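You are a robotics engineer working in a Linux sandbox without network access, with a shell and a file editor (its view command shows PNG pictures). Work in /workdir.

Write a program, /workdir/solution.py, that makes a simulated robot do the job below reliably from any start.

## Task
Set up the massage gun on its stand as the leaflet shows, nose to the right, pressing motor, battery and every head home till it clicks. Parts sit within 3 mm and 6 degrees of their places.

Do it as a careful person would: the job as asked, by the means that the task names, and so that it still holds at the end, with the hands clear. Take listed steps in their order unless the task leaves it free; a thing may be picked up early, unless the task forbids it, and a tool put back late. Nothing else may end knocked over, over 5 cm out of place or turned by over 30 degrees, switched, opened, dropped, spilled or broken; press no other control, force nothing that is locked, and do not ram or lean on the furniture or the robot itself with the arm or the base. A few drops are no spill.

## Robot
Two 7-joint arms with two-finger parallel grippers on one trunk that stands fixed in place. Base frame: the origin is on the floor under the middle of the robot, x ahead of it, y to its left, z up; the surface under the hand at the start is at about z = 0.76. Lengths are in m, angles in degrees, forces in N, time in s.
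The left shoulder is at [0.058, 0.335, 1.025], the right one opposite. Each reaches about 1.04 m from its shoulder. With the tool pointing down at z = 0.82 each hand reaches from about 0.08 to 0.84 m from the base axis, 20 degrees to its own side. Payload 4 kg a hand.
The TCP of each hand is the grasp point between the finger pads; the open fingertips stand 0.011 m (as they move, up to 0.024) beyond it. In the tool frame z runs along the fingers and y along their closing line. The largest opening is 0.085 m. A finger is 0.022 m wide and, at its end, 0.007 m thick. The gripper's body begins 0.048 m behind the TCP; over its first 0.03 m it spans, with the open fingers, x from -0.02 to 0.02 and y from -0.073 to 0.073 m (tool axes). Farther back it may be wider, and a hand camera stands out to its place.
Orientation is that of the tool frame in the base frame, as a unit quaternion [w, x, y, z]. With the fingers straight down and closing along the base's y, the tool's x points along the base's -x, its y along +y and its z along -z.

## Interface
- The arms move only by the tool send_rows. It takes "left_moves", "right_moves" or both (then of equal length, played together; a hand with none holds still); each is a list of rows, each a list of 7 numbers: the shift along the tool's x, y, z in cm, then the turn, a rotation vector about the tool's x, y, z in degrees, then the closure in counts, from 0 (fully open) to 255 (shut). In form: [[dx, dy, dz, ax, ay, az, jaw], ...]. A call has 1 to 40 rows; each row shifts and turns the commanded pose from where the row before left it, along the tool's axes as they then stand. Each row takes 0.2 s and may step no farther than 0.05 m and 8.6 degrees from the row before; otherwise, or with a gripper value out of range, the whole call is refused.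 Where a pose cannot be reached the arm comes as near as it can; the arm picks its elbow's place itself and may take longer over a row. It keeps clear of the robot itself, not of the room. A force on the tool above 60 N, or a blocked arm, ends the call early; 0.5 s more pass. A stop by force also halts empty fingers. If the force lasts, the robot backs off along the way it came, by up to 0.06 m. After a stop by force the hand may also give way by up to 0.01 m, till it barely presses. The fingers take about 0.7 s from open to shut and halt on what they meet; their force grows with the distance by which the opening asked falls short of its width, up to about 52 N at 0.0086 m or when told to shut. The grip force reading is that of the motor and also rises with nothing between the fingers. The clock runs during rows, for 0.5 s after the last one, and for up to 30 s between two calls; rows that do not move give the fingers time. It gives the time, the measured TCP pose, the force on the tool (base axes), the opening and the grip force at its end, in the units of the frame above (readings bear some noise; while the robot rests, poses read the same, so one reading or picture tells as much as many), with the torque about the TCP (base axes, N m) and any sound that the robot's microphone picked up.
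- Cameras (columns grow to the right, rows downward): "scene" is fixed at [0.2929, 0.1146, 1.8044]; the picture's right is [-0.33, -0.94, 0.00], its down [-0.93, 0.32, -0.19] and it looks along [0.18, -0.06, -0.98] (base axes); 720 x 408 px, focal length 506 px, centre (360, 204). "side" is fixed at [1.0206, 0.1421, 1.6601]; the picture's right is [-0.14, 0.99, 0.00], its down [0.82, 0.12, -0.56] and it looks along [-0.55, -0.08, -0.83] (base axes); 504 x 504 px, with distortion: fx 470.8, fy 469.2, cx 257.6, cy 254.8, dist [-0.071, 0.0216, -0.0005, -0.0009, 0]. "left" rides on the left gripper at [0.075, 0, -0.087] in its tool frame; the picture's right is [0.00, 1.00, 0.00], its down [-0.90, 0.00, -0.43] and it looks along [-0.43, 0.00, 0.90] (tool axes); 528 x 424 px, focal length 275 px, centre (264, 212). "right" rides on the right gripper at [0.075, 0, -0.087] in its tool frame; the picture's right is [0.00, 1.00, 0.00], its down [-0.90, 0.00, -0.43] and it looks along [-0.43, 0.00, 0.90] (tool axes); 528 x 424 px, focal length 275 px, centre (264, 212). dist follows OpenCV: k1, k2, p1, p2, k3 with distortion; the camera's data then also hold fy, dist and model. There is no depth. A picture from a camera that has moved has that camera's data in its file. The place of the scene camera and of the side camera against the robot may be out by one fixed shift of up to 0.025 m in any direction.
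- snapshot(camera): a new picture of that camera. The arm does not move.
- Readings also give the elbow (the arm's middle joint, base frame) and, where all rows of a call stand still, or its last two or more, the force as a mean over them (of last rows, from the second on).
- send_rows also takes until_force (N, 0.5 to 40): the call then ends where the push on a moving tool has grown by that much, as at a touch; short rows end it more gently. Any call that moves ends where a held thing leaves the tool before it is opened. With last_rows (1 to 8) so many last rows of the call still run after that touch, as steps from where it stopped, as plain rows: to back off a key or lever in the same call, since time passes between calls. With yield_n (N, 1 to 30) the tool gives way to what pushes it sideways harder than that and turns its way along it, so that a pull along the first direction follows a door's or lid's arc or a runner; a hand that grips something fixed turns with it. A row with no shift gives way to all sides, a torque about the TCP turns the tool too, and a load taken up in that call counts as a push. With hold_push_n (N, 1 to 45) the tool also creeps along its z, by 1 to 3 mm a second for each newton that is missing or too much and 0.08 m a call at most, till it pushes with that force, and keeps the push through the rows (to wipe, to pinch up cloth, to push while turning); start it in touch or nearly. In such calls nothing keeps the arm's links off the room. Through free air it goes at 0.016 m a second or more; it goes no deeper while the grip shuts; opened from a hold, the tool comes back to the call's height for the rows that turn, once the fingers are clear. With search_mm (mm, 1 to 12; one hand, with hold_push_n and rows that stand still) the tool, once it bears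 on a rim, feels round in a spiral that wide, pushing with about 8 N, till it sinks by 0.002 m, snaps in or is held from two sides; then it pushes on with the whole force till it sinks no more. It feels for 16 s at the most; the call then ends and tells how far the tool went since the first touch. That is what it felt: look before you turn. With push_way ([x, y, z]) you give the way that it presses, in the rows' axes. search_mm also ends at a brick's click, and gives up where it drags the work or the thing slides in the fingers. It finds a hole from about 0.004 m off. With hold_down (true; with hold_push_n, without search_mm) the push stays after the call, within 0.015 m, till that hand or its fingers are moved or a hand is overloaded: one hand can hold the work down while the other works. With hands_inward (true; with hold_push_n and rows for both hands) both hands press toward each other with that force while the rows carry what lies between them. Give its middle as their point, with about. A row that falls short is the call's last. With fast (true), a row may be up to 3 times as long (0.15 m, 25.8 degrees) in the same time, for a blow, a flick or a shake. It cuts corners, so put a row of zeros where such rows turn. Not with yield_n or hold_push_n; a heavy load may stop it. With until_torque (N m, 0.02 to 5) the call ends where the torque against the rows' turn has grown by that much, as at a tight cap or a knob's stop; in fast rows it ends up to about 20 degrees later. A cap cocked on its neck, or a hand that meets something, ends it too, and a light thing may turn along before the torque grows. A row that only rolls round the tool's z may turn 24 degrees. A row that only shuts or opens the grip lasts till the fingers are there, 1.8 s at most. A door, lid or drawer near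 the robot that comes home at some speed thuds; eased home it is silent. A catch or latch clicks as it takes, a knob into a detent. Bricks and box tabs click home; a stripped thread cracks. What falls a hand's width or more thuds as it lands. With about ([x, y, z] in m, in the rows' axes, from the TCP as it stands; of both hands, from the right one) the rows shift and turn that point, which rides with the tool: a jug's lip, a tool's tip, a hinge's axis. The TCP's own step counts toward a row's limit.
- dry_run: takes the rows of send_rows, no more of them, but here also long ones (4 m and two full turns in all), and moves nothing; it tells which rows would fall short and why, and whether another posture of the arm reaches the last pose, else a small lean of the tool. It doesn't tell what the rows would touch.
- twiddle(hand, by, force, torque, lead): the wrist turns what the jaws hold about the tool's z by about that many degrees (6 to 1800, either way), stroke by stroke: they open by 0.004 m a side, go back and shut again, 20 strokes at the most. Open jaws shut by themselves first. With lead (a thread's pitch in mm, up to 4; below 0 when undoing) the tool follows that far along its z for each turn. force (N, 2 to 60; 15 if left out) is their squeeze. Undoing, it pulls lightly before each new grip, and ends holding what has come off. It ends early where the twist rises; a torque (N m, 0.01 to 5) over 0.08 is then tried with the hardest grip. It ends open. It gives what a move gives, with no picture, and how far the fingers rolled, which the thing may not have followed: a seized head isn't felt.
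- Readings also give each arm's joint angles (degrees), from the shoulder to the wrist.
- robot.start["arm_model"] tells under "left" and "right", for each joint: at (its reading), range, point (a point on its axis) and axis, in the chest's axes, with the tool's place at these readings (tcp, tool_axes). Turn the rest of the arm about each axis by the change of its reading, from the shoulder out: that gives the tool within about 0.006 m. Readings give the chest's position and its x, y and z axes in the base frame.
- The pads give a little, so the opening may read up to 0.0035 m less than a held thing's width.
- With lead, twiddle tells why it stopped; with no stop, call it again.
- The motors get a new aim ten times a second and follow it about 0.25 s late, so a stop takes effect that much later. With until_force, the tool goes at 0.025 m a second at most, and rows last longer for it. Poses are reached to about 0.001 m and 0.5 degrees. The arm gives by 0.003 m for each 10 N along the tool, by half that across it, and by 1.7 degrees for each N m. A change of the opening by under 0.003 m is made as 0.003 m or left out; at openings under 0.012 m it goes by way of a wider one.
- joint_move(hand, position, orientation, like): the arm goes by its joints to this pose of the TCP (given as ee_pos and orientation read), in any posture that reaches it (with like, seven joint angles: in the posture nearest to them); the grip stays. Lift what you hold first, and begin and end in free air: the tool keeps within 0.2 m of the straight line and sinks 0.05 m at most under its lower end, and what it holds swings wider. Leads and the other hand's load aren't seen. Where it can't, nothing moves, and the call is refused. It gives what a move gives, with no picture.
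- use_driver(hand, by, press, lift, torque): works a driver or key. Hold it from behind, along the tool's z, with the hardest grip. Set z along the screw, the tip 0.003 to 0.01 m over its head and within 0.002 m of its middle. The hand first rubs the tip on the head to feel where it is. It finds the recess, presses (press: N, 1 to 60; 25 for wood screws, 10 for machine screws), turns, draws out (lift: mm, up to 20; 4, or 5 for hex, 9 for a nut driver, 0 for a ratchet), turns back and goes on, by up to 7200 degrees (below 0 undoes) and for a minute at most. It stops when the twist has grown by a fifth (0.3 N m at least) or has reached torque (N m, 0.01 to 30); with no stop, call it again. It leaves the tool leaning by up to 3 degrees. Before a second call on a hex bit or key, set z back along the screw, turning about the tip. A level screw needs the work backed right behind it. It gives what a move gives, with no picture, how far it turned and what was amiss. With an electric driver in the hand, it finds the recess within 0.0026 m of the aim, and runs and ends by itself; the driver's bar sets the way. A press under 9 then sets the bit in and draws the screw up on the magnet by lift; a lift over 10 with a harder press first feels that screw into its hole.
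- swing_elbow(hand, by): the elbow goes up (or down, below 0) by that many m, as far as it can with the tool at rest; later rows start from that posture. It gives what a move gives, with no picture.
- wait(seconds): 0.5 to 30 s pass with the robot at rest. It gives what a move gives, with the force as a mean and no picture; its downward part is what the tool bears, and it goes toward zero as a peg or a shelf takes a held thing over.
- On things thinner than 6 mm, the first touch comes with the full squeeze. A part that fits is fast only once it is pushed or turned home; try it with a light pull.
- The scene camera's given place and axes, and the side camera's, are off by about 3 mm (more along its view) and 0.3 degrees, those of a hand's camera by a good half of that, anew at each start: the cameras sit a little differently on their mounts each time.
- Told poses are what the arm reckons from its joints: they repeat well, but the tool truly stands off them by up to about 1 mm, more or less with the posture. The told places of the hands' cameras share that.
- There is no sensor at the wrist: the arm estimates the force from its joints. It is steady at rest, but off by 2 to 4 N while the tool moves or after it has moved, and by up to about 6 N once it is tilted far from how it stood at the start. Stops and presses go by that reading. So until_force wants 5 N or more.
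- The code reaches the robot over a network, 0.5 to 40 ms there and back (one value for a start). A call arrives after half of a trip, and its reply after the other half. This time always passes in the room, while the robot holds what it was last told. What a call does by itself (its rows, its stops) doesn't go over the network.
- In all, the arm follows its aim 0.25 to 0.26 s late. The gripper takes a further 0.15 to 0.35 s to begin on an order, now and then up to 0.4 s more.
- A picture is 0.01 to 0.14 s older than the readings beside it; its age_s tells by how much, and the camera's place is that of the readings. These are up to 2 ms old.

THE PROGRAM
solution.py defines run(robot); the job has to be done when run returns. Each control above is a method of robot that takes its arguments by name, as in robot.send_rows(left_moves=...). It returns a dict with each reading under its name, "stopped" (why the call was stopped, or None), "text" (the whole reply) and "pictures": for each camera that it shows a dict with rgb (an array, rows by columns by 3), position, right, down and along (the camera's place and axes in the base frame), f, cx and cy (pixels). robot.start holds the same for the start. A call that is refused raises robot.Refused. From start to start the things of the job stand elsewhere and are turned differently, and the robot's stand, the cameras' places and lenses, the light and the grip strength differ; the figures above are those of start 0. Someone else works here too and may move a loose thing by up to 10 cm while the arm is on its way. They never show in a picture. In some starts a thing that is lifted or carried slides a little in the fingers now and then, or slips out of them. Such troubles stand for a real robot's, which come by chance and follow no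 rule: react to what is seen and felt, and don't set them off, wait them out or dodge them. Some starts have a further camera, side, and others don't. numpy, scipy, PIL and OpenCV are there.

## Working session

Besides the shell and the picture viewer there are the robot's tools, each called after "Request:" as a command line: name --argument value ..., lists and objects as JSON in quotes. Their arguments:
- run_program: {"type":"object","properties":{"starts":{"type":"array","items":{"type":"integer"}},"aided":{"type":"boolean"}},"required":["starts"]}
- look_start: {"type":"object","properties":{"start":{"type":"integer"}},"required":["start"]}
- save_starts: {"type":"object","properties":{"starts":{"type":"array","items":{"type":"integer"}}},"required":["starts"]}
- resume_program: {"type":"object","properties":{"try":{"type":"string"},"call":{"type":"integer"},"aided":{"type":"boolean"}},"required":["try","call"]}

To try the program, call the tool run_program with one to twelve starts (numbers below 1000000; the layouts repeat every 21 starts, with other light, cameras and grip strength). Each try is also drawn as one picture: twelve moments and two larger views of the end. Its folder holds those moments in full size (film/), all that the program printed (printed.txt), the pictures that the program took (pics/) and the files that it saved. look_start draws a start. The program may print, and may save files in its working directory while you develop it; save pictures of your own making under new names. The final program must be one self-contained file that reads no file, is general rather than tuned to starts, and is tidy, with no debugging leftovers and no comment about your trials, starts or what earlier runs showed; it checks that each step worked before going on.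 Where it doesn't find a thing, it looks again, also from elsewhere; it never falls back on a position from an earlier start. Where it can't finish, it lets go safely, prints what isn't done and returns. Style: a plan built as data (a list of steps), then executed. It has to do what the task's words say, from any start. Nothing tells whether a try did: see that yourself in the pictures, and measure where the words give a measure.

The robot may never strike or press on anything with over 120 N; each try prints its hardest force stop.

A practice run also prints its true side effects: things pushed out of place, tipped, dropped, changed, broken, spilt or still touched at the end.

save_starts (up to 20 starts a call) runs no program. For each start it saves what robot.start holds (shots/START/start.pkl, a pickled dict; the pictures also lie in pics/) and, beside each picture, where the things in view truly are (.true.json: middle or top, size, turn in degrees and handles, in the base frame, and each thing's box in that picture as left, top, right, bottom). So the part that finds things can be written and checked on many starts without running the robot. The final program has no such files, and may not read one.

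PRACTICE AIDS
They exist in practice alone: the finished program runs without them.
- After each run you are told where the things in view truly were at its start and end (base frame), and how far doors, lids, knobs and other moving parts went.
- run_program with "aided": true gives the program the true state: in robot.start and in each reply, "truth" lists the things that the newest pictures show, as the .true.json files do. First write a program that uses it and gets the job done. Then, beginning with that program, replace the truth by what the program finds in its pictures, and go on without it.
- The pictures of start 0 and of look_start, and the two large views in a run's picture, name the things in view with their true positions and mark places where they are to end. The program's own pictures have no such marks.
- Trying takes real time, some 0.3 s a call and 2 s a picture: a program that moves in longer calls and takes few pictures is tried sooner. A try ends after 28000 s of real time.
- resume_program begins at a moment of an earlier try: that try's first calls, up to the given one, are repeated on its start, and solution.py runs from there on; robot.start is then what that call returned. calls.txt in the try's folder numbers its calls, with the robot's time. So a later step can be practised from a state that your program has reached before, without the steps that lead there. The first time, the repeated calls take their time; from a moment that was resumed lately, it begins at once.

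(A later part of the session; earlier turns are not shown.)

```bash
cd /workdir; cat src/g_job.py
```

```text
# ----------------------------------------------------------------- the job

ATTEMPTS = 9
# How far a part may be from its place (m, degrees), and how far the cameras may be out in measuring that.
TOLERANCE, BLUR = np.array([0.003, 6]), np.array([0.002, 0])
PIN, PIN_DEPTH, PIN_PLAY = fingertip(0) - 0.006, 6, 0.012
PIN_LEANS = ((50, 18), (75, 20), (60, 9), (0, 10), (0, 0))
STAND_PLACE = (0, -24, BOARD_HEIGHT)


def deviation(pose, goal, part):
    """How far a part at a pose is from a goal, in m and in degrees."""
    error = inverse(nearest_alike(goal, part.at(pose))) @ pose
    return np.linalg.norm(moved(error, part.middle) - part.middle), np.degrees(np.linalg.norm(twist_of(error)[3:]))


class Job:
    """The steps of the plan, and the handling that they share."""

    def __init__(self, robot):
        self.rig = Rig(robot)
        self.eyes, self.world = Eyes(self.rig), self.rig.world
        self.failed_grips = []
        self.doubted = {}
        self.homed = set()
        self.offers = 0

    # Taking and leaving things.

    def grasp(self, move, views):
        """Comes up to a part, makes sure that it is still there and closes on it."""
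        rig, side, part = self.rig, move.side, self.world[move.name]
        tool = part.pose @ move.grip
        rig.grip(side, move.opening)
        if not rig.travel(side, backed_off(tool, Z, move.run_up), [tool, shift(move.lift) @ tool],
                          clear_way=other(side) not in rig.loads):
            self.failed_grips.append(tool)
            raise Trouble(f"there is no way to the {part.name}")
        view = rig.picture(side)
        found = fit([settled(part)], [*views, view], self.eyes.others(part.name), FINE[2:])[0].body
        evidence = find_edges(found, view, self.eyes.others(part.name), 2 * MM).evidence
        if len(evidence) > 10 and evidence.mean() < 0 and not (
                part.name in self.doubted and apart(self.doubted[part.name], part) < 0.005):
            self.doubted[part.name] = part
            rig.nudge(side, 0.04 * Z, until_force=TOUCH_FORCE)
            raise Trouble(f"the {part.name} isn't where it was")
        self.eyes.update(found)
        tool = view.as_told(found.pose) @ move.grip
        rig.slide(side, backed_off(tool, Z, move.run_up))
        rig.slide(side, tool, 0.005, until_force=TOUCH_FORCE)
        there = np.linalg.norm(rig.tool(side)[:3, 3] - tool[:3, 3]) < 0.004
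        if not there or abs(rig.grip(side, 0) - move.width) > 0.006:
            self.failed_grips.append(tool)
            self.let_go(side, Z, move.opening)
            raise Trouble(f"the fingers missed the {part.name}")

    def take(self, move, views):
        rig, side = self.rig, move.side
        self.grasp(move, views)
        if not rig.nudge(side, move.lift, 0.005, until_force=25) and self.holds(side):
            self.failed_grips.append(rig.tool(side))
            rig.slide(side, self.world[move.name].pose @ move.grip, 0.005, until_force=TOUCH_FORCE)
            self.let_go(side, Z, move.opening)
            raise Trouble(f"the {move.name} doesn't come free")
        rig.loads[side] = self.world.pop(move.name).at(inverse(move.grip))
        self.expect_load(side)

    def shove(self, move):
        """Pushes a part aside with shut fingers."""
        rig, side, part = self.rig, move.side, self.world[move.name]
        rig.grip(side, 0)
        if not rig.travel(side, backed_off(move.tool, Z), [move.tool, shift(move.offset) @ move.tool]):
            raise Trouble(f"there is no way to the {part.name}")
        if rig.slide(side, move.tool, 0.005, until_force=TOUCH_FORCE):
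            rig.nudge(side, move.offset + 0.004 * unit(move.offset), 0.003, until_force=TOUCH_FORCE)
            self.world[part.name] = part.at(shift(move.offset) @ part.pose)
        rig.slide(side, backed_off(rig.tool(side), Z), 0.005, until_force=15)
        rig.grip(side, WIDEST / 2)

    def holds(self, side):
        self.rig.settle()
        return self.rig.width(side) > 0.008

    def expect_load(self, side):
        if not self.holds(side):
            raise Trouble(f"the {self.rig.loads[side].name} has slipped out of the fingers")

    def let_go(self, side, up, opening):
        """Opens the fingers and draws them back."""
        rig = self.rig
        rig.relax(side)
        rig.grip(side, opening)
        rig.slide(side, backed_off(rig.aims[side], up), 0.005, until_force=15)

    def release(self, side, up, extra):
        part = self.rig.load(side)
        self.let_go(side, up, self.rig.width(side) + extra)
        del self.rig.loads[side]
        self.world[part.name] = part

    def carry(self, side, goal, up):
        """Takes the held part to just short of a goal; gives the tool's pose at the goal, or None."""
        tool = Planner(self.rig, self.rig.load(side)).setting(side, goal, up)
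        if tool is None or not self.rig.travel(side, shift(BACK_OFF * up) @ tool, [tool]):
            return None
        self.expect_load(side)
        return tool

    def lay_down(self, side, first_choice=()):
        """Leaves the held part in the open."""
        planner = Planner(self.rig, self.rig.load(side))
        for rest in itertools.chain(first_choice, planner.rests(), planner.rests(makeshift=True)):
            tool = self.carry(side, rest, Z)
            if tool is not None:
                self.rig.slide(side, shift(0.012 * Z) @ tool, 0.005, until_force=TOUCH_FORCE)
                if not self.rig.now["stopped"]:
                    self.rig.slide(side, shift(-0.02 * Z) @ tool, 0.0015, until_force=6)
                self.expect_load(side)
                self.release(side, Z, 0.02)
                return
        raise Trouble(f"there is nowhere to leave the {self.rig.loads[side].name}")

    # Putting a part in its place.

    def watch(self, side, place):
        """Pictures of a held part over its socket, by its own hand and, if it finds a place, by the other.

        The other looks across the ways in which the part's tip can swing between the pads.
        """
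        rig, part = self.rig, self.rig.load(side)
        views = [rig.picture(side)]
        mouth = place @ shift(SOCKETS[part.name][1] * MM * Z)
        rim = [0.015 * direction(azimuth, 0) + 0.002 * Z for azimuth in range(0, 360, 60)]
        points = np.vstack([moved(mouth, rim), moved(part.pose, rim), moved(part.pose, np.add(rim, 0.02 * Z))])
        lowered = rig.hand(side, shift(-BACK_OFF * place[:3, 2]) @ rig.tool(side))
        hiding, closing = self.eyes.others() + rig.limb(side)[:3] + [lowered], rig.tool(side)[:3, 1]
        for swing in [closing] * (part.name == "ball") + [np.cross(closing, part.pose[:3, 2])]:
            with contextlib.suppress(Trouble):
                views.append(self.eyes.close_view(points, [other(side)], 0.2, hiding, views, 15, swing,
                                                  keep_clear=[lowered, LITTER], clear_way=False))
        return views

    def line_up(self, side, views, guess):
        """Measures the held part and its socket; gives the tool's pose with the part home."""
        rig, part = self.rig, self.rig.load(side)
        held, host = self.eyes.measure(side, views, guess)
        if host.quality < 0:
            rig.outdated = True
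            raise Trouble(f"the {host.body.name} isn't where it was")
        if held.quality < -0.2:
            raise Trouble(f"the {part.name} can't be made out in the fingers")
        seen = part.at(views[0].as_told(held.body.pose))
        rig.loads[side] = part.at(inverse(rig.tool(side)) @ seen.pose)
        distance, angle = deviation(seen.pose, part.pose, part)
        if distance > 0.005 or angle > 8:
            raise Trouble(f"the {part.name} has slid in the fingers")
        return nearest_alike(views[0].as_told(place_of(part.name, self.world)), seen) @ inverse(rig.loads[side].pose)

    def steady(self, sides, hands=(), aim=True):
        """Takes hold of the seated motor and may point its nose the right way; gives the hand that holds it."""
        rig, motor = self.rig, self.world["motor"]
        move = Planner(rig, motor, besides=hands).best(motor.pose, Z, sides)
        if move is None:
            raise Trouble("there is no room to hold the motor")
        self.grasp(move._replace(lift=0 * Z), [])
        held, heading = self.world["motor"].pose, self.world["stand"].pose[:3, 0]
        if aim:
            goal, pose = (frame(pose[:3, 2], heading, pose[:3, 3]) for pose in (held, motor.pose))
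            rig.slide(move.side, goal @ inverse(held) @ rig.aims[move.side], until_force=15)
        self.eyes.update(motor.at(pose) if aim else motor)
        return move.side

    def drive(self, fitting):
        """Gets the held part into its socket, presses it home and lets go of it.

        One that stands well in its socket but doesn't click is left there, to be taken by another grip.
        """
        rig, side, name = self.rig, fitting.side, fitting.name
        try:
            if name == "ball":
                before = self.world["motor"].pose
                brace = self.steady([other(side)], [rig.hand(side, fitting.home), rig.hand(side)], not fitting.is_in())
                fitting.brace(brace, self.world["motor"].pose @ inverse(before))
            if not fitting.enter():
                raise Trouble(f"the {name} doesn't find its way in")
            fitting.press()
            is_home = fitting.is_home()
            if is_home or fitting.stands():
                self.release(side, fitting.up, RELEASE)
            if not is_home:
                raise Trouble(f"the {name} doesn't go home")
        except Trouble:
            if side in rig.loads:
                self.pull_back(fitting)
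            raise
        finally:
            for brace in fitting.braces:
                self.let_go(brace, Z, WIDEST)
        self.accept(name)

    def accept(self, name):
        """Takes note that a part is home."""
        self.homed.add(name)
        self.eyes.seated.append(name)
        self.eyes.update(self.world[name].at(nearest_alike(place_of(name, self.world), self.world[name])))

    def insert(self, side):
        """Takes the held part to its socket, lines it up and drives it home."""
        rig, name = self.rig, self.rig.loads[side].name
        place = place_of(name, self.world)
        if self.carry(side, place, place[:3, 2]) is None:
            self.lay_down(side)
            raise Trouble(f"the {name} can't be put in as it is held")
        views = self.watch(side, place)
        fitting = Fitting(rig, side, self.line_up(side, views, self.eyes.find_held(side, views)))
        try:
            rig.slide(side, fitting.above(fitting.depth + 0.009), 0.005, until_force=TOUCH_FORCE)
            views = [rig.picture(camera) for camera in (side, other(side))[:len(views)]]
            fitting.home = self.line_up(side, views, rig.load(side))
        except Trouble:
            self.pull_back(fitting)
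            raise
        self.drive(fitting)

    def drive_in_place(self, name, sides, views):
        """Takes hold of a part that sticks in its socket, and drives it home from there."""
        rig, part, place = self.rig, self.world[name], place_of(name, self.world)
        move = Planner(rig, part).best(part.pose, place[:3, 2], sides, self.failed_grips)
        if move is None:
            raise Trouble(f"no grasp gets at the {name}")
        self.grasp(move._replace(lift=0 * Z), views)
        self.failed_grips.append(rig.tool(move.side))
        part = self.world.pop(name)
        rig.loads[move.side] = part.at(inverse(move.grip))
        self.drive(Fitting(rig, move.side, shift(place[:3, 3] - part.pose[:3, 3]) @ rig.tool(move.side)))

    def pull_back(self, fitting):
        """Draws the held part away from its socket, or leaves it there if it sticks."""
        if fitting.name != "ball" or fitting.braces or not fitting.is_in():
            self.rig.slide(fitting.side, fitting.above(BACK_OFF), 0.005, until_force=20)
        if fitting.is_in() and self.holds(fitting.side):
            self.release(fitting.side, fitting.up, RELEASE)

    def advance(self, name):
        """One move towards getting a part home."""
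        for side, load in list(self.rig.loads.items()):
            if load.name == name and self.offers < 2:
                self.offers += 1
                return self.insert(side)
            self.lay_down(side)
        self.offers = 0
        views = self.eyes.inspect(name)
        sides = SIDES if name != "ball" else ["right" if self.world["motor"].pose[1, 0] < 0 else "left"]
        part, place = self.world[name], place_of(name, self.world)
        distance = np.linalg.norm(part.pose[:3, 3] - place[:3, 3])
        if distance < 0.016 and angle_between(part.pose[:3, 2], place[:3, 2]) < 20:
            if name in self.homed or name == "handle" and distance < TOLERANCE[0]:
                return self.eyes.seated.append(name)
            if name == "ball":
                return self.drive_in_place(name, sides, views)
        move, direct = next_move(self.rig, name, sides, self.eyes.loose(), self.failed_grips)
        if move is None:
            raise Trouble(f"no grasp gets at the {name}")
        if isinstance(move, Shove):
            return self.shove(move)
        self.take(move, views if move.name == name else self.eyes.inspect(move.name))
        return self.insert(move.side) if direct else self.lay_down(move.side, [move.goal])

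    def recover(self):
        for side in list(self.rig.loads):
            if not self.holds(side):
                self.eyes.forget(self.rig.load(side))
                del self.rig.loads[side]
                self.rig.grip(side, WIDEST / 2)
        if self.rig.outdated:
            self.rig.outdated = False
            self.eyes.survey()

    # Turning the stand, with the shut fingers of both hands as pins in its two wells.

    def sweep(self, goal):
        """Poses by which the stand turns to a goal with most room around it."""
        stand, board = self.world["stand"], self.world["board"]
        bodies = self.rig.things(("stand", "board"))[1:] + [holders(board)]
        edge = stand.solids[0].skin(0.012)
        shares = np.linspace(0, 1, 61)
        turned = between(pose_of(stand.pose[:3, :3], 0), pose_of(goal[:3, :3], 0), shares)
        best, most = None, 0.003
        for u, v in itertools.product((0, -12, 12), (0, -12, 12, -24, -36, -48)):
            bulge = np.sqrt(np.abs(np.sin(np.pi * shares)))[:, None] * (board.pose[:3, :3] @ [u * MM, v * MM, 0])
            poses = turned.copy()
            poses[:, :3, 3] = np.linspace(stand.pose[:3, 3], goal[:3, 3], len(shares)) + bulge
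            room = clearance(bodies, moved(poses[4:], edge)).min() - 0.05 * np.hypot(u, v) * MM
            if room > most and moved(inverse(board.pose), poses[:, :3, 3])[:, 1].min() > -0.07:
                best, most = poses, room
        if best is None:
            raise Trouble("there is no room to turn the stand")
        return best

    def pin_paths(self, side, track):
        """Ways to lead shut fingers along a track: the tool's poses, and the arm's postures at some of them."""
        rig, sign = self.rig, 1 if side == "left" else -1
        for (inward, lean), outward in itertools.product(PIN_LEANS, (90, 60, 120, 30, 150, 0, 180)):
            attitude = frame(direction(-inward * sign, lean - 90), direction(outward * sign, 0), 0) @ shift(-PIN * Z)
            path = np.array([shift(point) @ attitude for point in track])
            if hand_clearance(rig.things(["stand"]), path, 0).min() > 0.008:
                for posture in itertools.islice(rig.reaches(side, shift(BACK_OFF * Z) @ path[0], path[::7]), 1):
                    yield path, [rig.arms[side].solve(tool, posture) for tool in path[::7]]

    def poise(self, wells):
        """Takes the hands to above the wells; gives paths for them along as much of the wells' way as has room."""
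        rig = self.rig
        for side in SIDES:
            rig.park(side)
            rig.grip(side, 0)
        for share in (1, 0.6, 0.3):
            tracks = wells[np.linspace(0, share * (len(wells) - 1), 36).round().astype(int)].swapaxes(0, 1)
            for (left, lefts), (right, rights) in itertools.product(*map(self.pin_paths, SIDES, tracks)):
                paths = dict(zip(SIDES, (left, right)))
                if all(rig.room("right", b[None], rig.limb("left", a), 0.04)[0] > 0.03 for a, b in zip(lefts, rights)):
                    if not all(rig.travel(side, shift(BACK_OFF * Z) @ path[0], path[::7], clear_way=False)
                               for side, path in paths.items()):
                        break
                    return paths
        raise Trouble("there is no way to the stand's wells")

    def swivel(self, goal):
        """Turns the stand towards a goal, as far as that goes without crossing the hands; gives about its pose."""
        rig, poses = self.rig, self.sweep(goal)
        wells = moved(poses, [(x * MM, y * MM, (STAND_HEIGHT - PIN_DEPTH) * MM) for x, y, _ in WELLS.values()])
        wells = wells[:, np.argsort(-wells[len(poses) // 4, :, 1])]
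        crossed = (wells[:, 0, 1] - wells[:, 1, 1] < -0.02) & (np.arange(len(poses)) > len(poses) // 4)
        pins = wells + np.linspace(0, PIN_PLAY, len(wells))[:, None, None] * unit(np.gradient(wells, axis=0))
        paths = self.poise(pins[:crossed.argmax()] if crossed.any() else pins)
        try:
            for side, path in paths.items():
                rig.slide(side, path[0], 0.005, until_force=12)
                if rig.tool(side)[2, 3] - path[0][2, 3] > 0.005:
                    raise Trouble("the fingers missed the stand's wells")
            rig.follow(paths)
        finally:
            for side in SIDES:
                rig.relax(side)
                rig.nudge(side, BACK_OFF * Z, 0.005)
                rig.grip(side, WIDEST / 2)
        tips = [moved(rig.tool(side), PIN * Z) - BACK_OFF * Z for side in SIDES]
        return poses[np.linalg.norm(pins - tips, axis=-1).sum(-1).argmin()]

    # The steps.

    def survey(self, _):
        self.eyes.survey()

    def faces_front(self):
        return angle_between(self.world["stand"].pose[:3, 0], -Y) < 20

    def face(self, _):
        """Turns the stand round if it stands so that the gun's nose wouldn't point to the right."""
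        if self.faces_front():
            return
        goal = self.world["board"].pose @ shift(np.array(STAND_PLACE) * MM)
        for _ in range(5):
            try:
                self.eyes.follow_stand(self.swivel(goal))
            except Trouble:
                self.eyes.survey()
            if angle_between(self.world["stand"].pose[:3, 0], goal[:3, 0]) < 8:
                break
        if not self.faces_front():
            raise Trouble("it still stands askew")

    def install(self, name):
        """Gets a part home, and first what takes it if that has come adrift."""
        self.failed_grips.clear()
        trouble = "it took too many moves"
        for _ in range(ATTEMPTS):
            if name in self.eyes.seated:
                return
            if SOCKETS[name][0] not in ["stand", *self.eyes.seated]:
                self.install(SOCKETS[name][0])
            try:
                self.advance(name)
            except Trouble as latest:
                trouble = str(latest)
                self.recover()
        if name not in self.eyes.seated:
            raise Trouble(trouble)

    def review(self, _):
        """Looks the set over, so that what has come out is put in again."""
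        self.eyes.look_over()

    def aim(self, _):
        """Points the nose along the stand again if it has turned."""
        motor, stand = self.world["motor"], self.world["stand"]
        if "motor" in self.eyes.seated and angle_between(motor.pose[:3, 0], stand.pose[:3, 0]) > 3:
            self.let_go(self.steady(SIDES), Z, WIDEST)
            self.eyes.look_over()

    def withdraw(self, _):
        for side in list(self.rig.loads):
            self.lay_down(side)
        for side in SIDES:
            self.rig.park(side)

    def check(self, _):
        amiss = [name for name in PARTS if name not in self.eyes.seated or np.greater(
            deviation(self.world[name].pose, place_of(name, self.world), self.world[name]), TOLERANCE + BLUR).any()]
        if amiss:
            raise Trouble("out of place: " + ", ".join(amiss))


LEAFLET = ("battery", "handle", "motor", "ball", "fork", "wedge", "thumb", "cushion", "bullet", "flat")
PLAN = [
    ("survey", "table"),
    ("face", "stand"),
    *(("install", part) for part in LEAFLET),
    ("review", "set"),
    *(("install", part) for part in LEAFLET),
    ("aim", "nose"),
    ("withdraw", "hands"),
    ("check", "set"),
]


def run(robot):
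    job, undone = Job(robot), {}
    for action, thing in PLAN:
        try:
            getattr(job, action)(thing)
            undone.pop((action, thing), None)
        except Exception as trouble:
            undone[action, thing] = trouble
        if "stand" not in job.world:
            print("Not done: all of the job.")
            break
    for (action, thing), trouble in undone.items():
        print(f"Not done: {action} the {thing} ({trouble}).")
```

```bash
cd /workdir; cat src/f_fitting.py; cat dev/trace.py | head -150; cat dev/wrap.py
```

```text
# ------------------------------------------------------- fitting by touch

TOUCH_FORCE, SETTING_FORCE, LEANING_FORCE, HEAVING_FORCES = 9, 15, 27, (38, 50)
ARM_GIVE = 0.0012
PECKS = np.array([0 * Z] + [0.0017 * direction(azimuth, 0) for azimuth in (0, 180, 60, 240, 120, 300)]
                 + [0.0034 * direction(azimuth, 0) for azimuth in range(20, 380, 40)])
# How far a pushing hand may stray unheeded, and how far it is led back in one step (m and rad).
UNHEEDED, AMENDS = np.repeat([0.0005, 0.008], 3), np.repeat([0.002, 0.012], 3)


class Fitting:
    """A held part on its way into its socket; home is the tool's pose at the end of that way."""

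    def __init__(self, rig, side, home):
        self.rig, self.side, self.home = rig, side, home
        self.name, self.clicks = rig.loads[side].name, rig.clicks
        self.up, self.depth = place_of(self.name, rig.world)[:3, 2], SOCKETS[self.name][1] * MM
        self.braces = {}

    def brace(self, hand, motion):
        """Takes note of a hand that holds the work and has moved it a little."""
        self.braces[hand] = self.rig.tool(hand)
        self.home, self.up = motion @ self.home, motion[:3, :3] @ self.up

    def above(self, height, aside=0):
        return shift(height * self.up + aside) @ self.home

    def rise(self, hand, pose):
        return (self.rig.tool(hand)[:3, 3] - pose[:3, 3]) @ self.up

    def gap(self):
        """How far the part still has to go."""
        return self.rise(self.side, self.home) - sum(self.rise(*brace) for brace in self.braces.items())

    def is_in(self):
        return self.gap() < self.depth - 0.004

    def stands(self):
        """Whether the part is in so far that it can be let go of."""
        return self.is_in() if self.name == "handle" else self.gap() < self.depth / 2

    def is_home(self):
        return abs(self.gap()) < 0.003 if self.name == "handle" else self.rig.clicks > self.clicks

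    def force(self):
        return max(np.linalg.norm(self.rig.force(hand)) for hand in (self.side, *self.braces))

    def enter(self):
        """Lowers the part into its socket, trying round about if it meets the rim; tells whether it is in."""
        rig = self.rig
        for aside in PECKS @ frame(self.up, X + Y, 0)[:3, :3].T:
            if self.is_in():
                break
            rig.aims.update({hand: rig.tool(hand) for hand in self.braces})
            goals = {self.side: self.above(self.depth + 0.005, aside), **self.braces}
            rig.follow({hand: between(rig.aims[hand], goal, (1 / 3, 2 / 3, 1)) for hand, goal in goals.items()})
            rig.slide(self.side, self.above(-TOUCH_FORCE * ARM_GIVE, aside), 0.002, until_force=TOUCH_FORCE)
        return self.is_in()

    def lean(self, tracks, force):
        """Builds up a push step by step; tells whether the part still bears it squarely, short of home.

        The arms give, and not only along the push: each hand is led back to its track, and a brace pushes back.
        """
        rig = self.rig
        for _ in range(20):
            tracks[self.side] = shift(self.rise(self.side, tracks[self.side]) * self.up) @ tracks[self.side]
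            errors = {hand: np.r_[track[:3, 3] - rig.tool(hand)[:3, 3], twist_of(track @ inverse(rig.tool(hand)))[3:]]
                      for hand, track in tracks.items()}
            if self.is_home() or self.gap() < -0.008 or max(np.linalg.norm(e[:3]) for e in errors.values()) > 0.007:
                return False
            if self.force() > force or self.rise(self.side, rig.aims[self.side]) > 0.024:
                return self.stands()
            paths = {}
            for hand, error in errors.items():
                amends = twist(np.clip(error - np.clip(error, -UNHEEDED, UNHEEDED), -AMENDS, AMENDS))
                aim, step = rig.aims[hand], 0.003 * self.up * (1 if hand in self.braces else -1)
                paths[hand] = [pose_of(amends[:3, :3] @ aim[:3, :3], aim[:3, 3] + amends[:3, 3] + step)]
            if not rig.follow(paths):
                break
        return False

    def heave(self, force):
        """Raises the push to a force in one go, since an arm that dwells on a hard push counts as blocked."""
        rig, present = self.rig, max(self.force(), 15)
        shares = 1 + np.arange(1, 17) * 3 / present
        rig.follow({hand: between(rig.tool(hand), rig.aims[hand], shares) for hand in (self.side, *self.braces)},
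                   until_force=max(force - present, 5))

    def press(self):
        """Pushes the part ever harder till it clicks or, if it has no click, till it bottoms."""
        tracks = {self.side: self.rig.tool(self.side), **self.braces}
        if self.name == "handle":
            self.lean(tracks, SETTING_FORCE)
        else:
            for force in HEAVING_FORCES:
                if not self.lean(tracks, LEANING_FORCE):
                    break
                self.heave(force)
        self.rig.relax(*tracks)
TN={'battery':'spare battery','handle':'gun handle','motor':'gun motor','stand':'gun stand','board':'drying board','box':'A-marked box','leaflet':'massage gun leaflet',**{n:n+' head' for n in list(HEADS)+['ball']}}
def v1(v,k=1000): return '['+' '.join(f'{x*k:.1f}' for x in v)+']'
def err(b):
    t=Dev.T.get(TN.get(b.name))
    c=moved(b.pose,[0.003,0,0.033]) if b.name=='motor' else b.centre()
    return '' if t is None else f"err{v1(c-t['centre'])} t{angle_between(b.pose[:3,2],Z):.0f}/{t['tilt']}"
def _trace(cls,name,show=None,tag=False):
    fn=getattr(cls,name) if cls else globals()[name]
    def w(*a,**k):
        if tag: Dev.tag=name+' '+' '.join(x for x in a if isinstance(x,str))
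        r=fn(*a,**k)
        if show:
            try:
                text=show(r,*a,**k)
                if text is not None: note(name,text)
            except Exception: note(traceback.format_exc())
        return r
    setattr(cls,name,w) if cls else globals().__setitem__(name,w)
_ti=Trouble.__init__
def _t(self,*a): _ti(self,*a);note('!!',*a);keep_world('trouble '+str(a[0]))
Trouble.__init__=_t
def _move(r,rig,name,*a):
    m,d=r
    if m is None: return 'NONE'
    if isinstance(m,Shove): return f'{m.name} SHOVE {m.side[0]}{m.cost:.1f} {v1(m.offset)} z{v1(m.tool[:3,2],1)}'
    g=m.grip;c=g[:3,3]+g[:3,2]*fingertip(m.width)
    return f"{m.name} {'direct' if d else 'DETOUR'} {m.side[0]}{m.cost:.1f} p{angle_between(-g[:3,2],Z):.0f} z{c[2]*1000:.0f} w{m.width*1000:.0f}+{(m.opening-m.width)*1000:.0f}"
def _dv(pose,goal,part): return '%.1fmm %.1fdeg'%tuple(np.multiply(deviation(pose,goal,part),[1000,1]))
_trace(None,'next_move',_move)
_trace(None,'locate',lambda r,p,*a,**k:f"{p.name} q{r.quality:.2f} {err(r.body)}" if r else p.name+' none')
_trace(Eyes,'survey',lambda r,e:keep_world('survey'),True)
_trace(Eyes,'inspect',None,True)
_trace(Eyes,'follow_stand',lambda r,e,g:f"{_dv(e.world['stand'].pose,g,Body('motor',stand_solids()))} yaw {np.degrees(np.arctan2(e.world['stand'].pose[1,0],e.world['stand'].pose[0,0])):.1f} {err(e.world['stand'])} board {err(e.world['board'])}",True)
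def _meas(r,e,side,views,g):
    b=r[0].body;return f"{b.name} n{len(views)} q{r[0].quality:.2f} host{r[1].quality:.2f} chg {_dv(b.pose,e.rig.load(side).pose,b)} off{v1(moved(inverse(place_of(b.name,e.world)),b.pose[:3,3]))} {deviation(b.pose,place_of(b.name,e.world),b)[1]:.1f}deg {err(b)}"
_trace(Eyes,'measure',_meas)
_trace(Job,'grasp',lambda r,j,m,v:f"{m.name} w{j.rig.width(m.side)*1000:.1f}/{m.width*1000:.0f} {err(j.world[m.name])}",True)
_trace(Job,'lay_down',lambda *a:'',True)
_trace(Job,'steady',lambda r,j,*a,**k:r,True)
_trace(Rig,'lead',lambda r,rig,side,a,b:f"{side} {np.degrees(b-a).round().astype(int)} off {np.degrees(rig.posture(side)-b).round().astype(int)}")
def _ver(r,e,views):
    keep_world('verify')
    if e.seated: return ' '.join(f"{n}:{_dv(e.world[n].pose,place_of(n,e.world),e.world[n])}" for n in e.seated)
_trace(Eyes,'verify',_ver);_trace(Eyes,'look_over',None,True)
_g=Job.grasp
def _grasp(j,m,v):
    lg=j.let_go
    def spy(side,*a):
        t=j.failed_grips[-1];note('MISS',m.name,'off(tool)',v1((inverse(t)@j.rig.tool(side))[:3,3]),'F',v1(j.rig.force(side),1),f"w{j.rig.width(side)*1000:.1f}",'z',v1(t[:3,2],1),err(j.world[m.name]));lg(side,*a)
    j.let_go=spy
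    try: return _g(j,m,v)
    finally: del j.let_go
Job.grasp=_grasp
def _tb(name):
    fn=getattr(Job,name)
    def w(*a):
        try: return fn(*a)
        except Trouble: raise
        except Exception: note(traceback.format_exc());raise
    setattr(Job,name,w)
for _n in ('survey','face','install','review','aim','withdraw','check'): _tb(_n)
_trace(Job,'insert',lambda r,j,s:keep_world('insert'),True)
_trace(Job,'install',lambda r,j,n:None if (n in Dev.done) else (Dev.done.add(n) or 'DONE '+n));Dev.done=set()
def _felt(name):
    fn=getattr(Fitting,name)
    def p(f):
        rig=f.rig;call=rig.call;log=[];side=f.side
        def state(): 
            d=rig.tool(side)[:3,3]-f.home[:3,3];s=f"{f.gap()*1000:.1f}/{v1(d@frame(f.up,X+Y,0)[:3,:2])}/{np.degrees(np.linalg.norm(twist_of(inverse(f.home)@rig.tool(side))[3:])):.1f}"
            for b,b0 in f.braces.items(): s+=f" B{v1(rig.tool(b)[:3,3]-b0[:3,3])}"
            return s
        def c(control,**k):
            n=rig.clicks;r=call(control,**k)
            if name=='press' or 'until_force' in k: log.append(f"{'HEAVE ' if name=='press' and 'until_force' in k else ''}F{f.force():.0f}:{state()}{' click' if rig.clicks>n else ''}")
            return r
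        rig.call=c
        try: return fn(f)
        finally: del rig.call;note(name,f.name,' | '.join(log),f.is_in() if name=='enter' else f.is_home())
    setattr(Fitting,name,p)
_felt('enter');_felt('press')
_trace(Job,'swivel',lambda r,j,g:f"to {np.degrees(np.arctan2(r[1,0],r[0,0])):.0f}",True)
_trace(Job,'drive_in_place',lambda *a:'',True)
_run=run
def run(robot):
    try: _run(robot)
    except Exception: note(traceback.format_exc());print('EXC')
    keep_world('end');dump()


# ======================= development harness (never part of the final program)
import pickle,time,traceback
np.set_printoptions(precision=2,suppress=True,linewidth=200)
class Dev:
    log=[];T={};tag='';t0=time.time();rig=None;f=None;calls=0;worlds=[]
def note(*a):
    if Dev.f is None: Dev.f=open('notes.txt','w')
    print(f"[{Dev.calls} {Dev.rig.now['time_s'] if Dev.rig else 0:.0f}s]",*a,file=Dev.f,flush=True)
def lean(now): return {k:x for k,x in now.items() if k not in('pictures','truth','arm_model')}
class Spy:
    def __init__(s,robot):
        s.r=robot;s.Refused=robot.Refused;s.start=robot.start
        for t in robot.start.get('truth',[]) or []: Dev.T[t['name']]=t
    def __getattr__(s,k):
        fn=getattr(s.r,k)
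        def f(**a):
            Dev.calls+=1
            r=fn(**a)
            for t in r.get('truth',[]) or []: Dev.T[t['name']]=t
            if k=='snapshot':
                p=r['pictures'][a['camera']]
                Dev.log.append(dict(tag=Dev.tag,call=Dev.calls,side=a['camera'],pic={x:y for x,y in p.items() if x!='rgb'},now=lean(Dev.rig.now),truth=dict(Dev.T),
                    world={n:b.pose for n,b in Dev.rig.world.items()},loads={h:(b.name,b.pose) for h,b in Dev.rig.loads.items()}))
            else:
                stop=r.get('stopped') or ''
                if 'as much as was asked' in stop: stop='touch' if a.get('until_force') and not getattr(Dev.rig.call,'__name__','')=='c' else ''
                said=[l[:200] for l in r['text'].split('\n') if 'heard' in l and 'snap' not in l or 'reach' in l or 'search' in l or 'felt' in l]
                if stop or said: note('   *',k,a.get('until_force',''),stop[:150],*said)
            return r
        return f
_init=Rig.__init__
def _spy_init(self,robot):
    _init(self,Spy(robot));Dev.rig=self
Rig.__init__=_spy_init
def keep_world(tag):
    Dev.worlds.append(dict(tag=tag,call=Dev.calls,world={n:b.pose for n,b in Dev.rig.world.items()},heaps={n:b.corners for n,b in Dev.rig.world.items() if n.startswith('heap')},now=lean(Dev.rig.now),loads={h:(b.name,b.pose) for h,b in Dev.rig.loads.items()},truth=dict(Dev.T),lenses={h:(l.mount,l.gains) for h,l in Dev.rig.lenses.items()}))
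def dump():
    pickle.dump(dict(log=Dev.log,worlds=Dev.worlds,truth=Dev.T,start={k:x for k,x in Dev.rig.robot.start.items() if k not in('truth','pictures')}),open('log.pkl','wb'))
TN={'battery':'spare battery','handle':'gun handle','motor':'gun motor','stand':'gun stand','board':'drying board','box':'A-marked box','leaflet':'massage gun leaflet',**{n:n+' head' for n in list(HEADS)+['ball']}}
def err(b):
    t=Dev.T.get(TN.get(b.name))
    return '' if t is None else f"err{(b.centre()-t['centre'])*1000} tilt{angle_between(b.pose[:3,2],Z):.1f}/{t['tilt']}"
```

```bash
cd /workdir; cat src/d_rig.py
```

```text
# ---------------------------------------------------------------- moving

ARM_RADIUS = 0.06
LONGEST_HOP = np.radians(24)
PARKING = {"left": (0.42, 0.5, 1.1), "right": (0.42, -0.5, 1.1)}
FIXTURES = [
    Body("table", [block((330, 1500), (-1500, 1500), (-100, 0))], shift([0, 0, TABLE_Z])),
    Body("trunk", [block((-200, 190), (-480, 480), (500, 770)), block((-120, 30), (-70, 70), (700, 1900))],
         np.eye(4)),
]


def other(side):
    return SIDES[1 - SIDES.index(side)]


def between(start, end, shares):
    """Poses on the straight way from one pose to another."""
    step = twist_of(inverse(start) @ end)
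    return np.array([start @ twist(step * share) for share in shares])


class Rig:
    """The robot, what it holds and what it knows to stand around it."""

    def __init__(self, robot):
        self.robot, self.now = robot, robot.start
        chest = np.array(self.now["chest position"])
        self.arms = {side: Arm(self.now["arm_model"][side], chest) for side in SIDES}
        self.lenses = {side: Lens() for side in SIDES}
        self.aims = {side: self.tool(side) for side in SIDES}
        self.jaws = {side: 0 for side in SIDES}
        self.loads = {}
        self.world = {}
        self.outdated = False
        self.clicks = 0
        self.random = np.random.default_rng(0)

    def tool(self, side):
        w, x, y, z = self.now[side + "_orientation"]
        return pose_of(Rotation.from_quat([x, y, z, w]).as_matrix(), self.now[side + "_ee_pos"])

    def posture(self, side):
        return np.radians(self.now[side + "_joint angles"])

    def width(self, side):
        return float(np.clip(self.now[side + "_width"], 0, WIDEST))

    def force(self, side):
        return np.array(self.now[side + "_contact_force"])

    def hand(self, side, tool=None):
        solids = hand_model(round(self.width(side) / MM))[0]
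        return Body("hand", solids, self.tool(side) if tool is None else tool)

    def pads(self, side):
        return self.tool(side) @ shift((fingertip(self.width(side)) - 0.008) * Z)

    def load(self, side):
        """The held part where it is now."""
        return self.loads[side].at(self.tool(side) @ self.loads[side].pose)

    def limb(self, side, posture=None):
        """An arm with its hand and its load, as bodies; or the bare arm in another posture."""
        if posture is not None:
            return [self.hand(side, self.arms[side].forward(posture[None])[0][0])] + self.arms[side].links(posture)
        held = [self.load(side)] if side in self.loads else []
        return [self.hand(side)] + self.arms[side].links(self.posture(side)) + held

    def in_sight(self, side):
        """What a hand's camera may see of the robot: its own fingers and palm, and the other arm."""
        hand = self.hand(side)
        held = [self.load(side)] if side in self.loads else []
        return [Body("hand", hand.solids[:7], hand.pose), *held, *self.limb(other(side))]

    def things(self, without=()):
        return FIXTURES + [body for name, body in self.world.items() if name not in without]

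    def call(self, control, **arguments):
        try:
            self.now = getattr(self.robot, control)(**arguments)
        except self.robot.Refused as refusal:
            raise Trouble(f"{control} was refused: {refusal}") from refusal
        self.clicks += any(sound in self.now["text"].partition("heard")[2] for sound in ("snap", "click"))
        return self.now

    def settle(self, seconds=0.5):
        return self.call("wait", seconds=seconds)

    def picture(self, side):
        self.settle()
        return View(self.robot.snapshot(camera=side)["pictures"][side], self.lenses[side], self.in_sight(side))

    def grip(self, side, width):
        """Drives the fingers to an opening; 0 is the hardest grip."""
        self.jaws[side] = int(np.clip(round((WIDEST - width) / WIDTH_PER_COUNT), 0, 255))
        self.call("send_rows", **{side + "_moves": [[0.0] * 6 + [self.jaws[side]]]})
        return self.width(side)

    def rows(self, side, poses):
        steps = [twist_of(inverse(a) @ b) for a, b in zip([self.aims[side], *poses], poses)]
        return [[*map(float, s[:3] * 100), *map(float, np.degrees(s[3:])), self.jaws[side]] for s in steps]

    def follow(self, paths, **options):
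        """Leads one hand or both through poses; tells whether they got to the end."""
        moves = {side + "_moves": self.rows(side, poses) for side, poses in paths.items()}
        reply = self.call("send_rows", **moves, **options)
        arrived = not reply["stopped"] and "out of reach" not in reply["text"]
        for side, poses in paths.items():
            self.aims[side] = poses[-1] if arrived else self.tool(side)
        return arrived

    def slide(self, side, goal, stride=0.015, **options):
        """Moves a hand along a straight line; tells whether it got to the end."""
        step = twist_of(inverse(self.aims[side]) @ goal)
        count = int(min(40, 1 + max(np.linalg.norm(step[:3]) / stride, np.linalg.norm(step[3:]) / 0.08)))
        return self.follow({side: between(self.aims[side], goal, np.arange(1, count + 1) / count)}, **options)

    def nudge(self, side, offset, stride=0.015, **options):
        return self.slide(side, shift(offset) @ self.aims[side], stride, **options)

    def relax(self, *sides):
        """Takes the force off some hands, which stay where they are."""
        self.follow({side: between(self.aims[side], self.tool(side), np.arange(1, 6) / 5) for side in sides})

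    def room(self, side, postures, bodies, reach=0.02):
        """The room around an arm, its hand and its load in each of a stack of postures."""
        arm = self.arms[side]
        tools = arm.forward(postures)[0]
        room = np.minimum(hand_clearance(bodies, tools, self.width(side), reach),
                          clearance(bodies, arm.bones(postures), reach + ARM_RADIUS) - ARM_RADIUS)
        if side in self.loads:
            load = self.loads[side]
            room = np.minimum(room, clearance(bodies, moved(tools @ load.pose, load.corners[::3]), reach))
        return room

    def leg_is_clear(self, side, start, end, margins):
        count = int(np.abs(end - start).max() / 0.03) + 3
        postures = np.linspace(start, end, count)
        for sample in (postures[count // 2::5], postures):
            least_room, least_gap = margins(sample)
            if (self.room(side, sample, self.things()) < least_room).any():
                return False
            if (self.room(side, sample, self.limb(other(side)), 0.04) < least_gap).any():
                return False
        return True

    def route(self, side, goal):
        """Postures by which an arm gets to a posture without touching anything, or None."""
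        arm, start = self.arms[side], self.posture(side)
        ends = np.array([start, goal])
        rooms = np.array([self.room(side, ends, self.things()), self.room(side, ends, self.limb(other(side)), 0.04)])
        if (rooms[:, 1] <= [0, 0.025]).any():
            return None

        def margins(wanted, postures):
            """The room asked of things and of the other arm; near a cramped end, little more than there is."""
            places = arm.forward(np.vstack([ends, postures]))[0][:, :3, 3]
            distances = np.linalg.norm(places[2:] - places[:2, None], axis=-1)
            ramps = (rooms - 0.2 * np.abs(rooms) - MM)[..., None] + 0.1 * distances
            return np.minimum(ramps.min(1), [[wanted], [0.015 + wanted]])

        def displaced(posture, offset=0 * Z, back=0.0):
            tool = arm.forward(posture[None])[0][0]
            return arm.solve(shift(offset) @ tool @ shift(-back * Z), posture)

        def detours():
            yield []
            for height in (0.03, 0.06, 0.1, 0.16, 0.24):
                ups = [displaced(posture, height * Z - height / 4 * X) for posture in (start, ends.mean(0), goal)]
                backs = [displaced(posture, back=height) for posture in ends]
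                yield from ([ups[1]], [ups[0]], [ups[2]], [ups[0], ups[2]], ups, backs[:1], backs[1:], backs)
            for _ in range(25):
                outs = [displaced(posture, self.random.normal(0.06 * Z, 0.04), 0.03) for posture in ends]
                middle = ends.mean(0) + self.random.normal(0, 0.35, 7)
                yield [outs[0], np.clip(middle, arm.limits[:, 0] + 0.1, arm.limits[:, 1] - 0.1), outs[1]]

        for wanted in (0.015, 0.006):
            for vias in detours():
                stops = [start, *vias, goal]
                if all(stop is not None for stop in stops) and all(self.leg_is_clear(
                        side, a, b, functools.partial(margins, wanted)) for a, b in zip(stops, stops[1:])):
                    return stops
        return None

    def swing(self, side, start, end):
        """One leg of a route, in hops so short that the arm keeps to it; tells whether it ended as planned."""
        stops = np.linspace(start, end, int(np.abs(end - start).max() / LONGEST_HOP) + 2)
        return all(self.hop(side, a, b) for a, b in zip(stops, stops[1:]))

    def hop(self, side, start, end):
        tool = self.arms[side].forward(end[None])[0][0]
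        x, y, z, w = Rotation.from_matrix(tool[:3, :3]).as_quat().tolist()
        try:
            self.call("joint_move", hand=side, position=tool[:3, 3].tolist(), orientation=[w, x, y, z],
                      like=np.degrees(end).tolist())
        except Trouble:
            self.lead(side, start, end)
        stopped = self.now["stopped"]
        arrived = np.linalg.norm(self.tool(side)[:3, 3] - tool[:3, 3]) < 0.005 and not stopped
        self.aims[side] = tool if arrived else self.tool(side)
        if stopped:
            if "left the tool" not in stopped:
                self.outdated = True
                self.lead(side, self.posture(side), start)
            raise Trouble(f"the {side} arm was stopped on its way")
        return arrived and np.abs(self.posture(side) - end).max() < 0.5

    def lead(self, side, start, end):
        """Leads the tool by rows along the way that it has between two postures."""
        tools = self.arms[side].forward(np.linspace(start, end, 17))[0]
        steps = np.array([twist_of(inverse(a) @ b) for a, b in zip(tools, tools[1:])])
        count = int(16 * max(np.linalg.norm(steps[:, :3], axis=1).max() / 0.025,
                             np.linalg.norm(steps[:, 3:], axis=1).max() / 0.09, np.abs(end - start).max() / 1.6)) + 2
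        tools = self.arms[side].forward(np.linspace(start, end, count))[0]
        if self.slide(side, tools[0]):
            all(self.follow({side: tools[first:first + 40]}) for first in range(1, count, 40))

    def effort(self, side, postures, start=None):
        """How far it is from a posture to others."""
        change = np.abs(postures - (self.posture(side) if start is None else start))
        return 0.25 * change.max(-1) + 0.05 * change.sum(-1)

    def reaches(self, side, tool, then=()):
        """Postures for a tool pose, easiest first, from which further poses can be reached too."""
        arm = self.arms[side]
        postures, strain = (v[0] for v in arm.postures(tool[None]))
        costs = strain + self.effort(side, postures)
        for i in np.argsort(costs)[:6]:
            posture = arm.solve(tool, postures[i]) if np.isfinite(costs[i]) else None
            if posture is not None and all(arm.solve(later, posture) is not None for later in then):
                yield posture

    def travel(self, side, tool, then=(), clear_way=True):
        """Takes a hand to a pose through free air; the other one makes way if it has to."""
        for _ in range(3):
            routes = (self.route(side, posture) for posture in itertools.islice(self.reaches(side, tool, then), 3))
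            stops = next(filter(None, routes), None)
            if stops is None:
                break
            if all(self.swing(side, start, end) for start, end in zip(stops, stops[1:])):
                return True
        return clear_way and self.make_way(side) and self.travel(side, tool, then, False)

    def make_way(self, side):
        """Gets the other arm out of an arm's way; tells whether that was still to be done and went well."""
        if np.linalg.norm(self.tool(other(side))[:3, 3] - PARKING[other(side)]) < 0.02:
            return False
        return self.park(other(side)) or self.park(side) and self.park(other(side))

    def park(self, side):
        """Takes a hand up and out to its own side."""
        tools = np.array([frame(direction(0, -pitch), direction(heading, 0), PARKING[side])
                          for heading in range(15, 360, 30) for pitch in (90, 60)])
        postures, strain = self.arms[side].postures(tools)
        order = np.argsort((strain + self.effort(side, postures)).min(1))
        return any(self.travel(side, tools[i], clear_way=False) for i in order[:4])

    def free_places(self, side, postures, keep_clear, clear_way):
        """The numbers of the postures in which an arm has room all round."""
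        checks = [(self.things(), 0.018), (keep_clear, 0.035), ([] if clear_way else self.limb(other(side)), 0.035)]
        for first in range(0, len(postures), 30):
            numbers = np.arange(first, min(first + 30, len(postures)))
            for bodies, margin in checks:
                if len(numbers):
                    numbers = numbers[self.room(side, postures[numbers], bodies, margin + MM) > margin]
            yield from numbers

    def look(self, sides, target, eyes, costs, keep_clear=(), clear_way=True):
        """A picture of a point from the handiest of some places."""
        cameras = [frame(target - eye, np.cross(target - eye, Z + 1e-3 * X), eye) @ turn(Z, roll) @ turn(X, -10)
                   for eye in eyes for roll in range(0, 360, 30)]
        tools = np.array(cameras) @ inverse(CAMERA_MOUNT)
        options = []
        for side in sides:
            postures, strain = self.arms[side].postures(tools)
            totals = np.repeat(costs, 12)[:, None] + 0.5 * strain + self.effort(side, postures)
            best = np.arange(len(tools)), totals.argmin(1)
            order = [i for i in np.argsort(totals[best])[:900] if np.isfinite(totals[best][i])]
            free = self.free_places(side, postures[best][order], keep_clear, clear_way)
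            options += [(totals[best][order[i]], side, order[i]) for i in itertools.islice(free, 6)]
        for number, (_, side, i) in enumerate(sorted(options)):
            if self.travel(side, tools[i], clear_way=clear_way and number < 2):
                return self.picture(side)
        raise Trouble("there is no place to look from")
```

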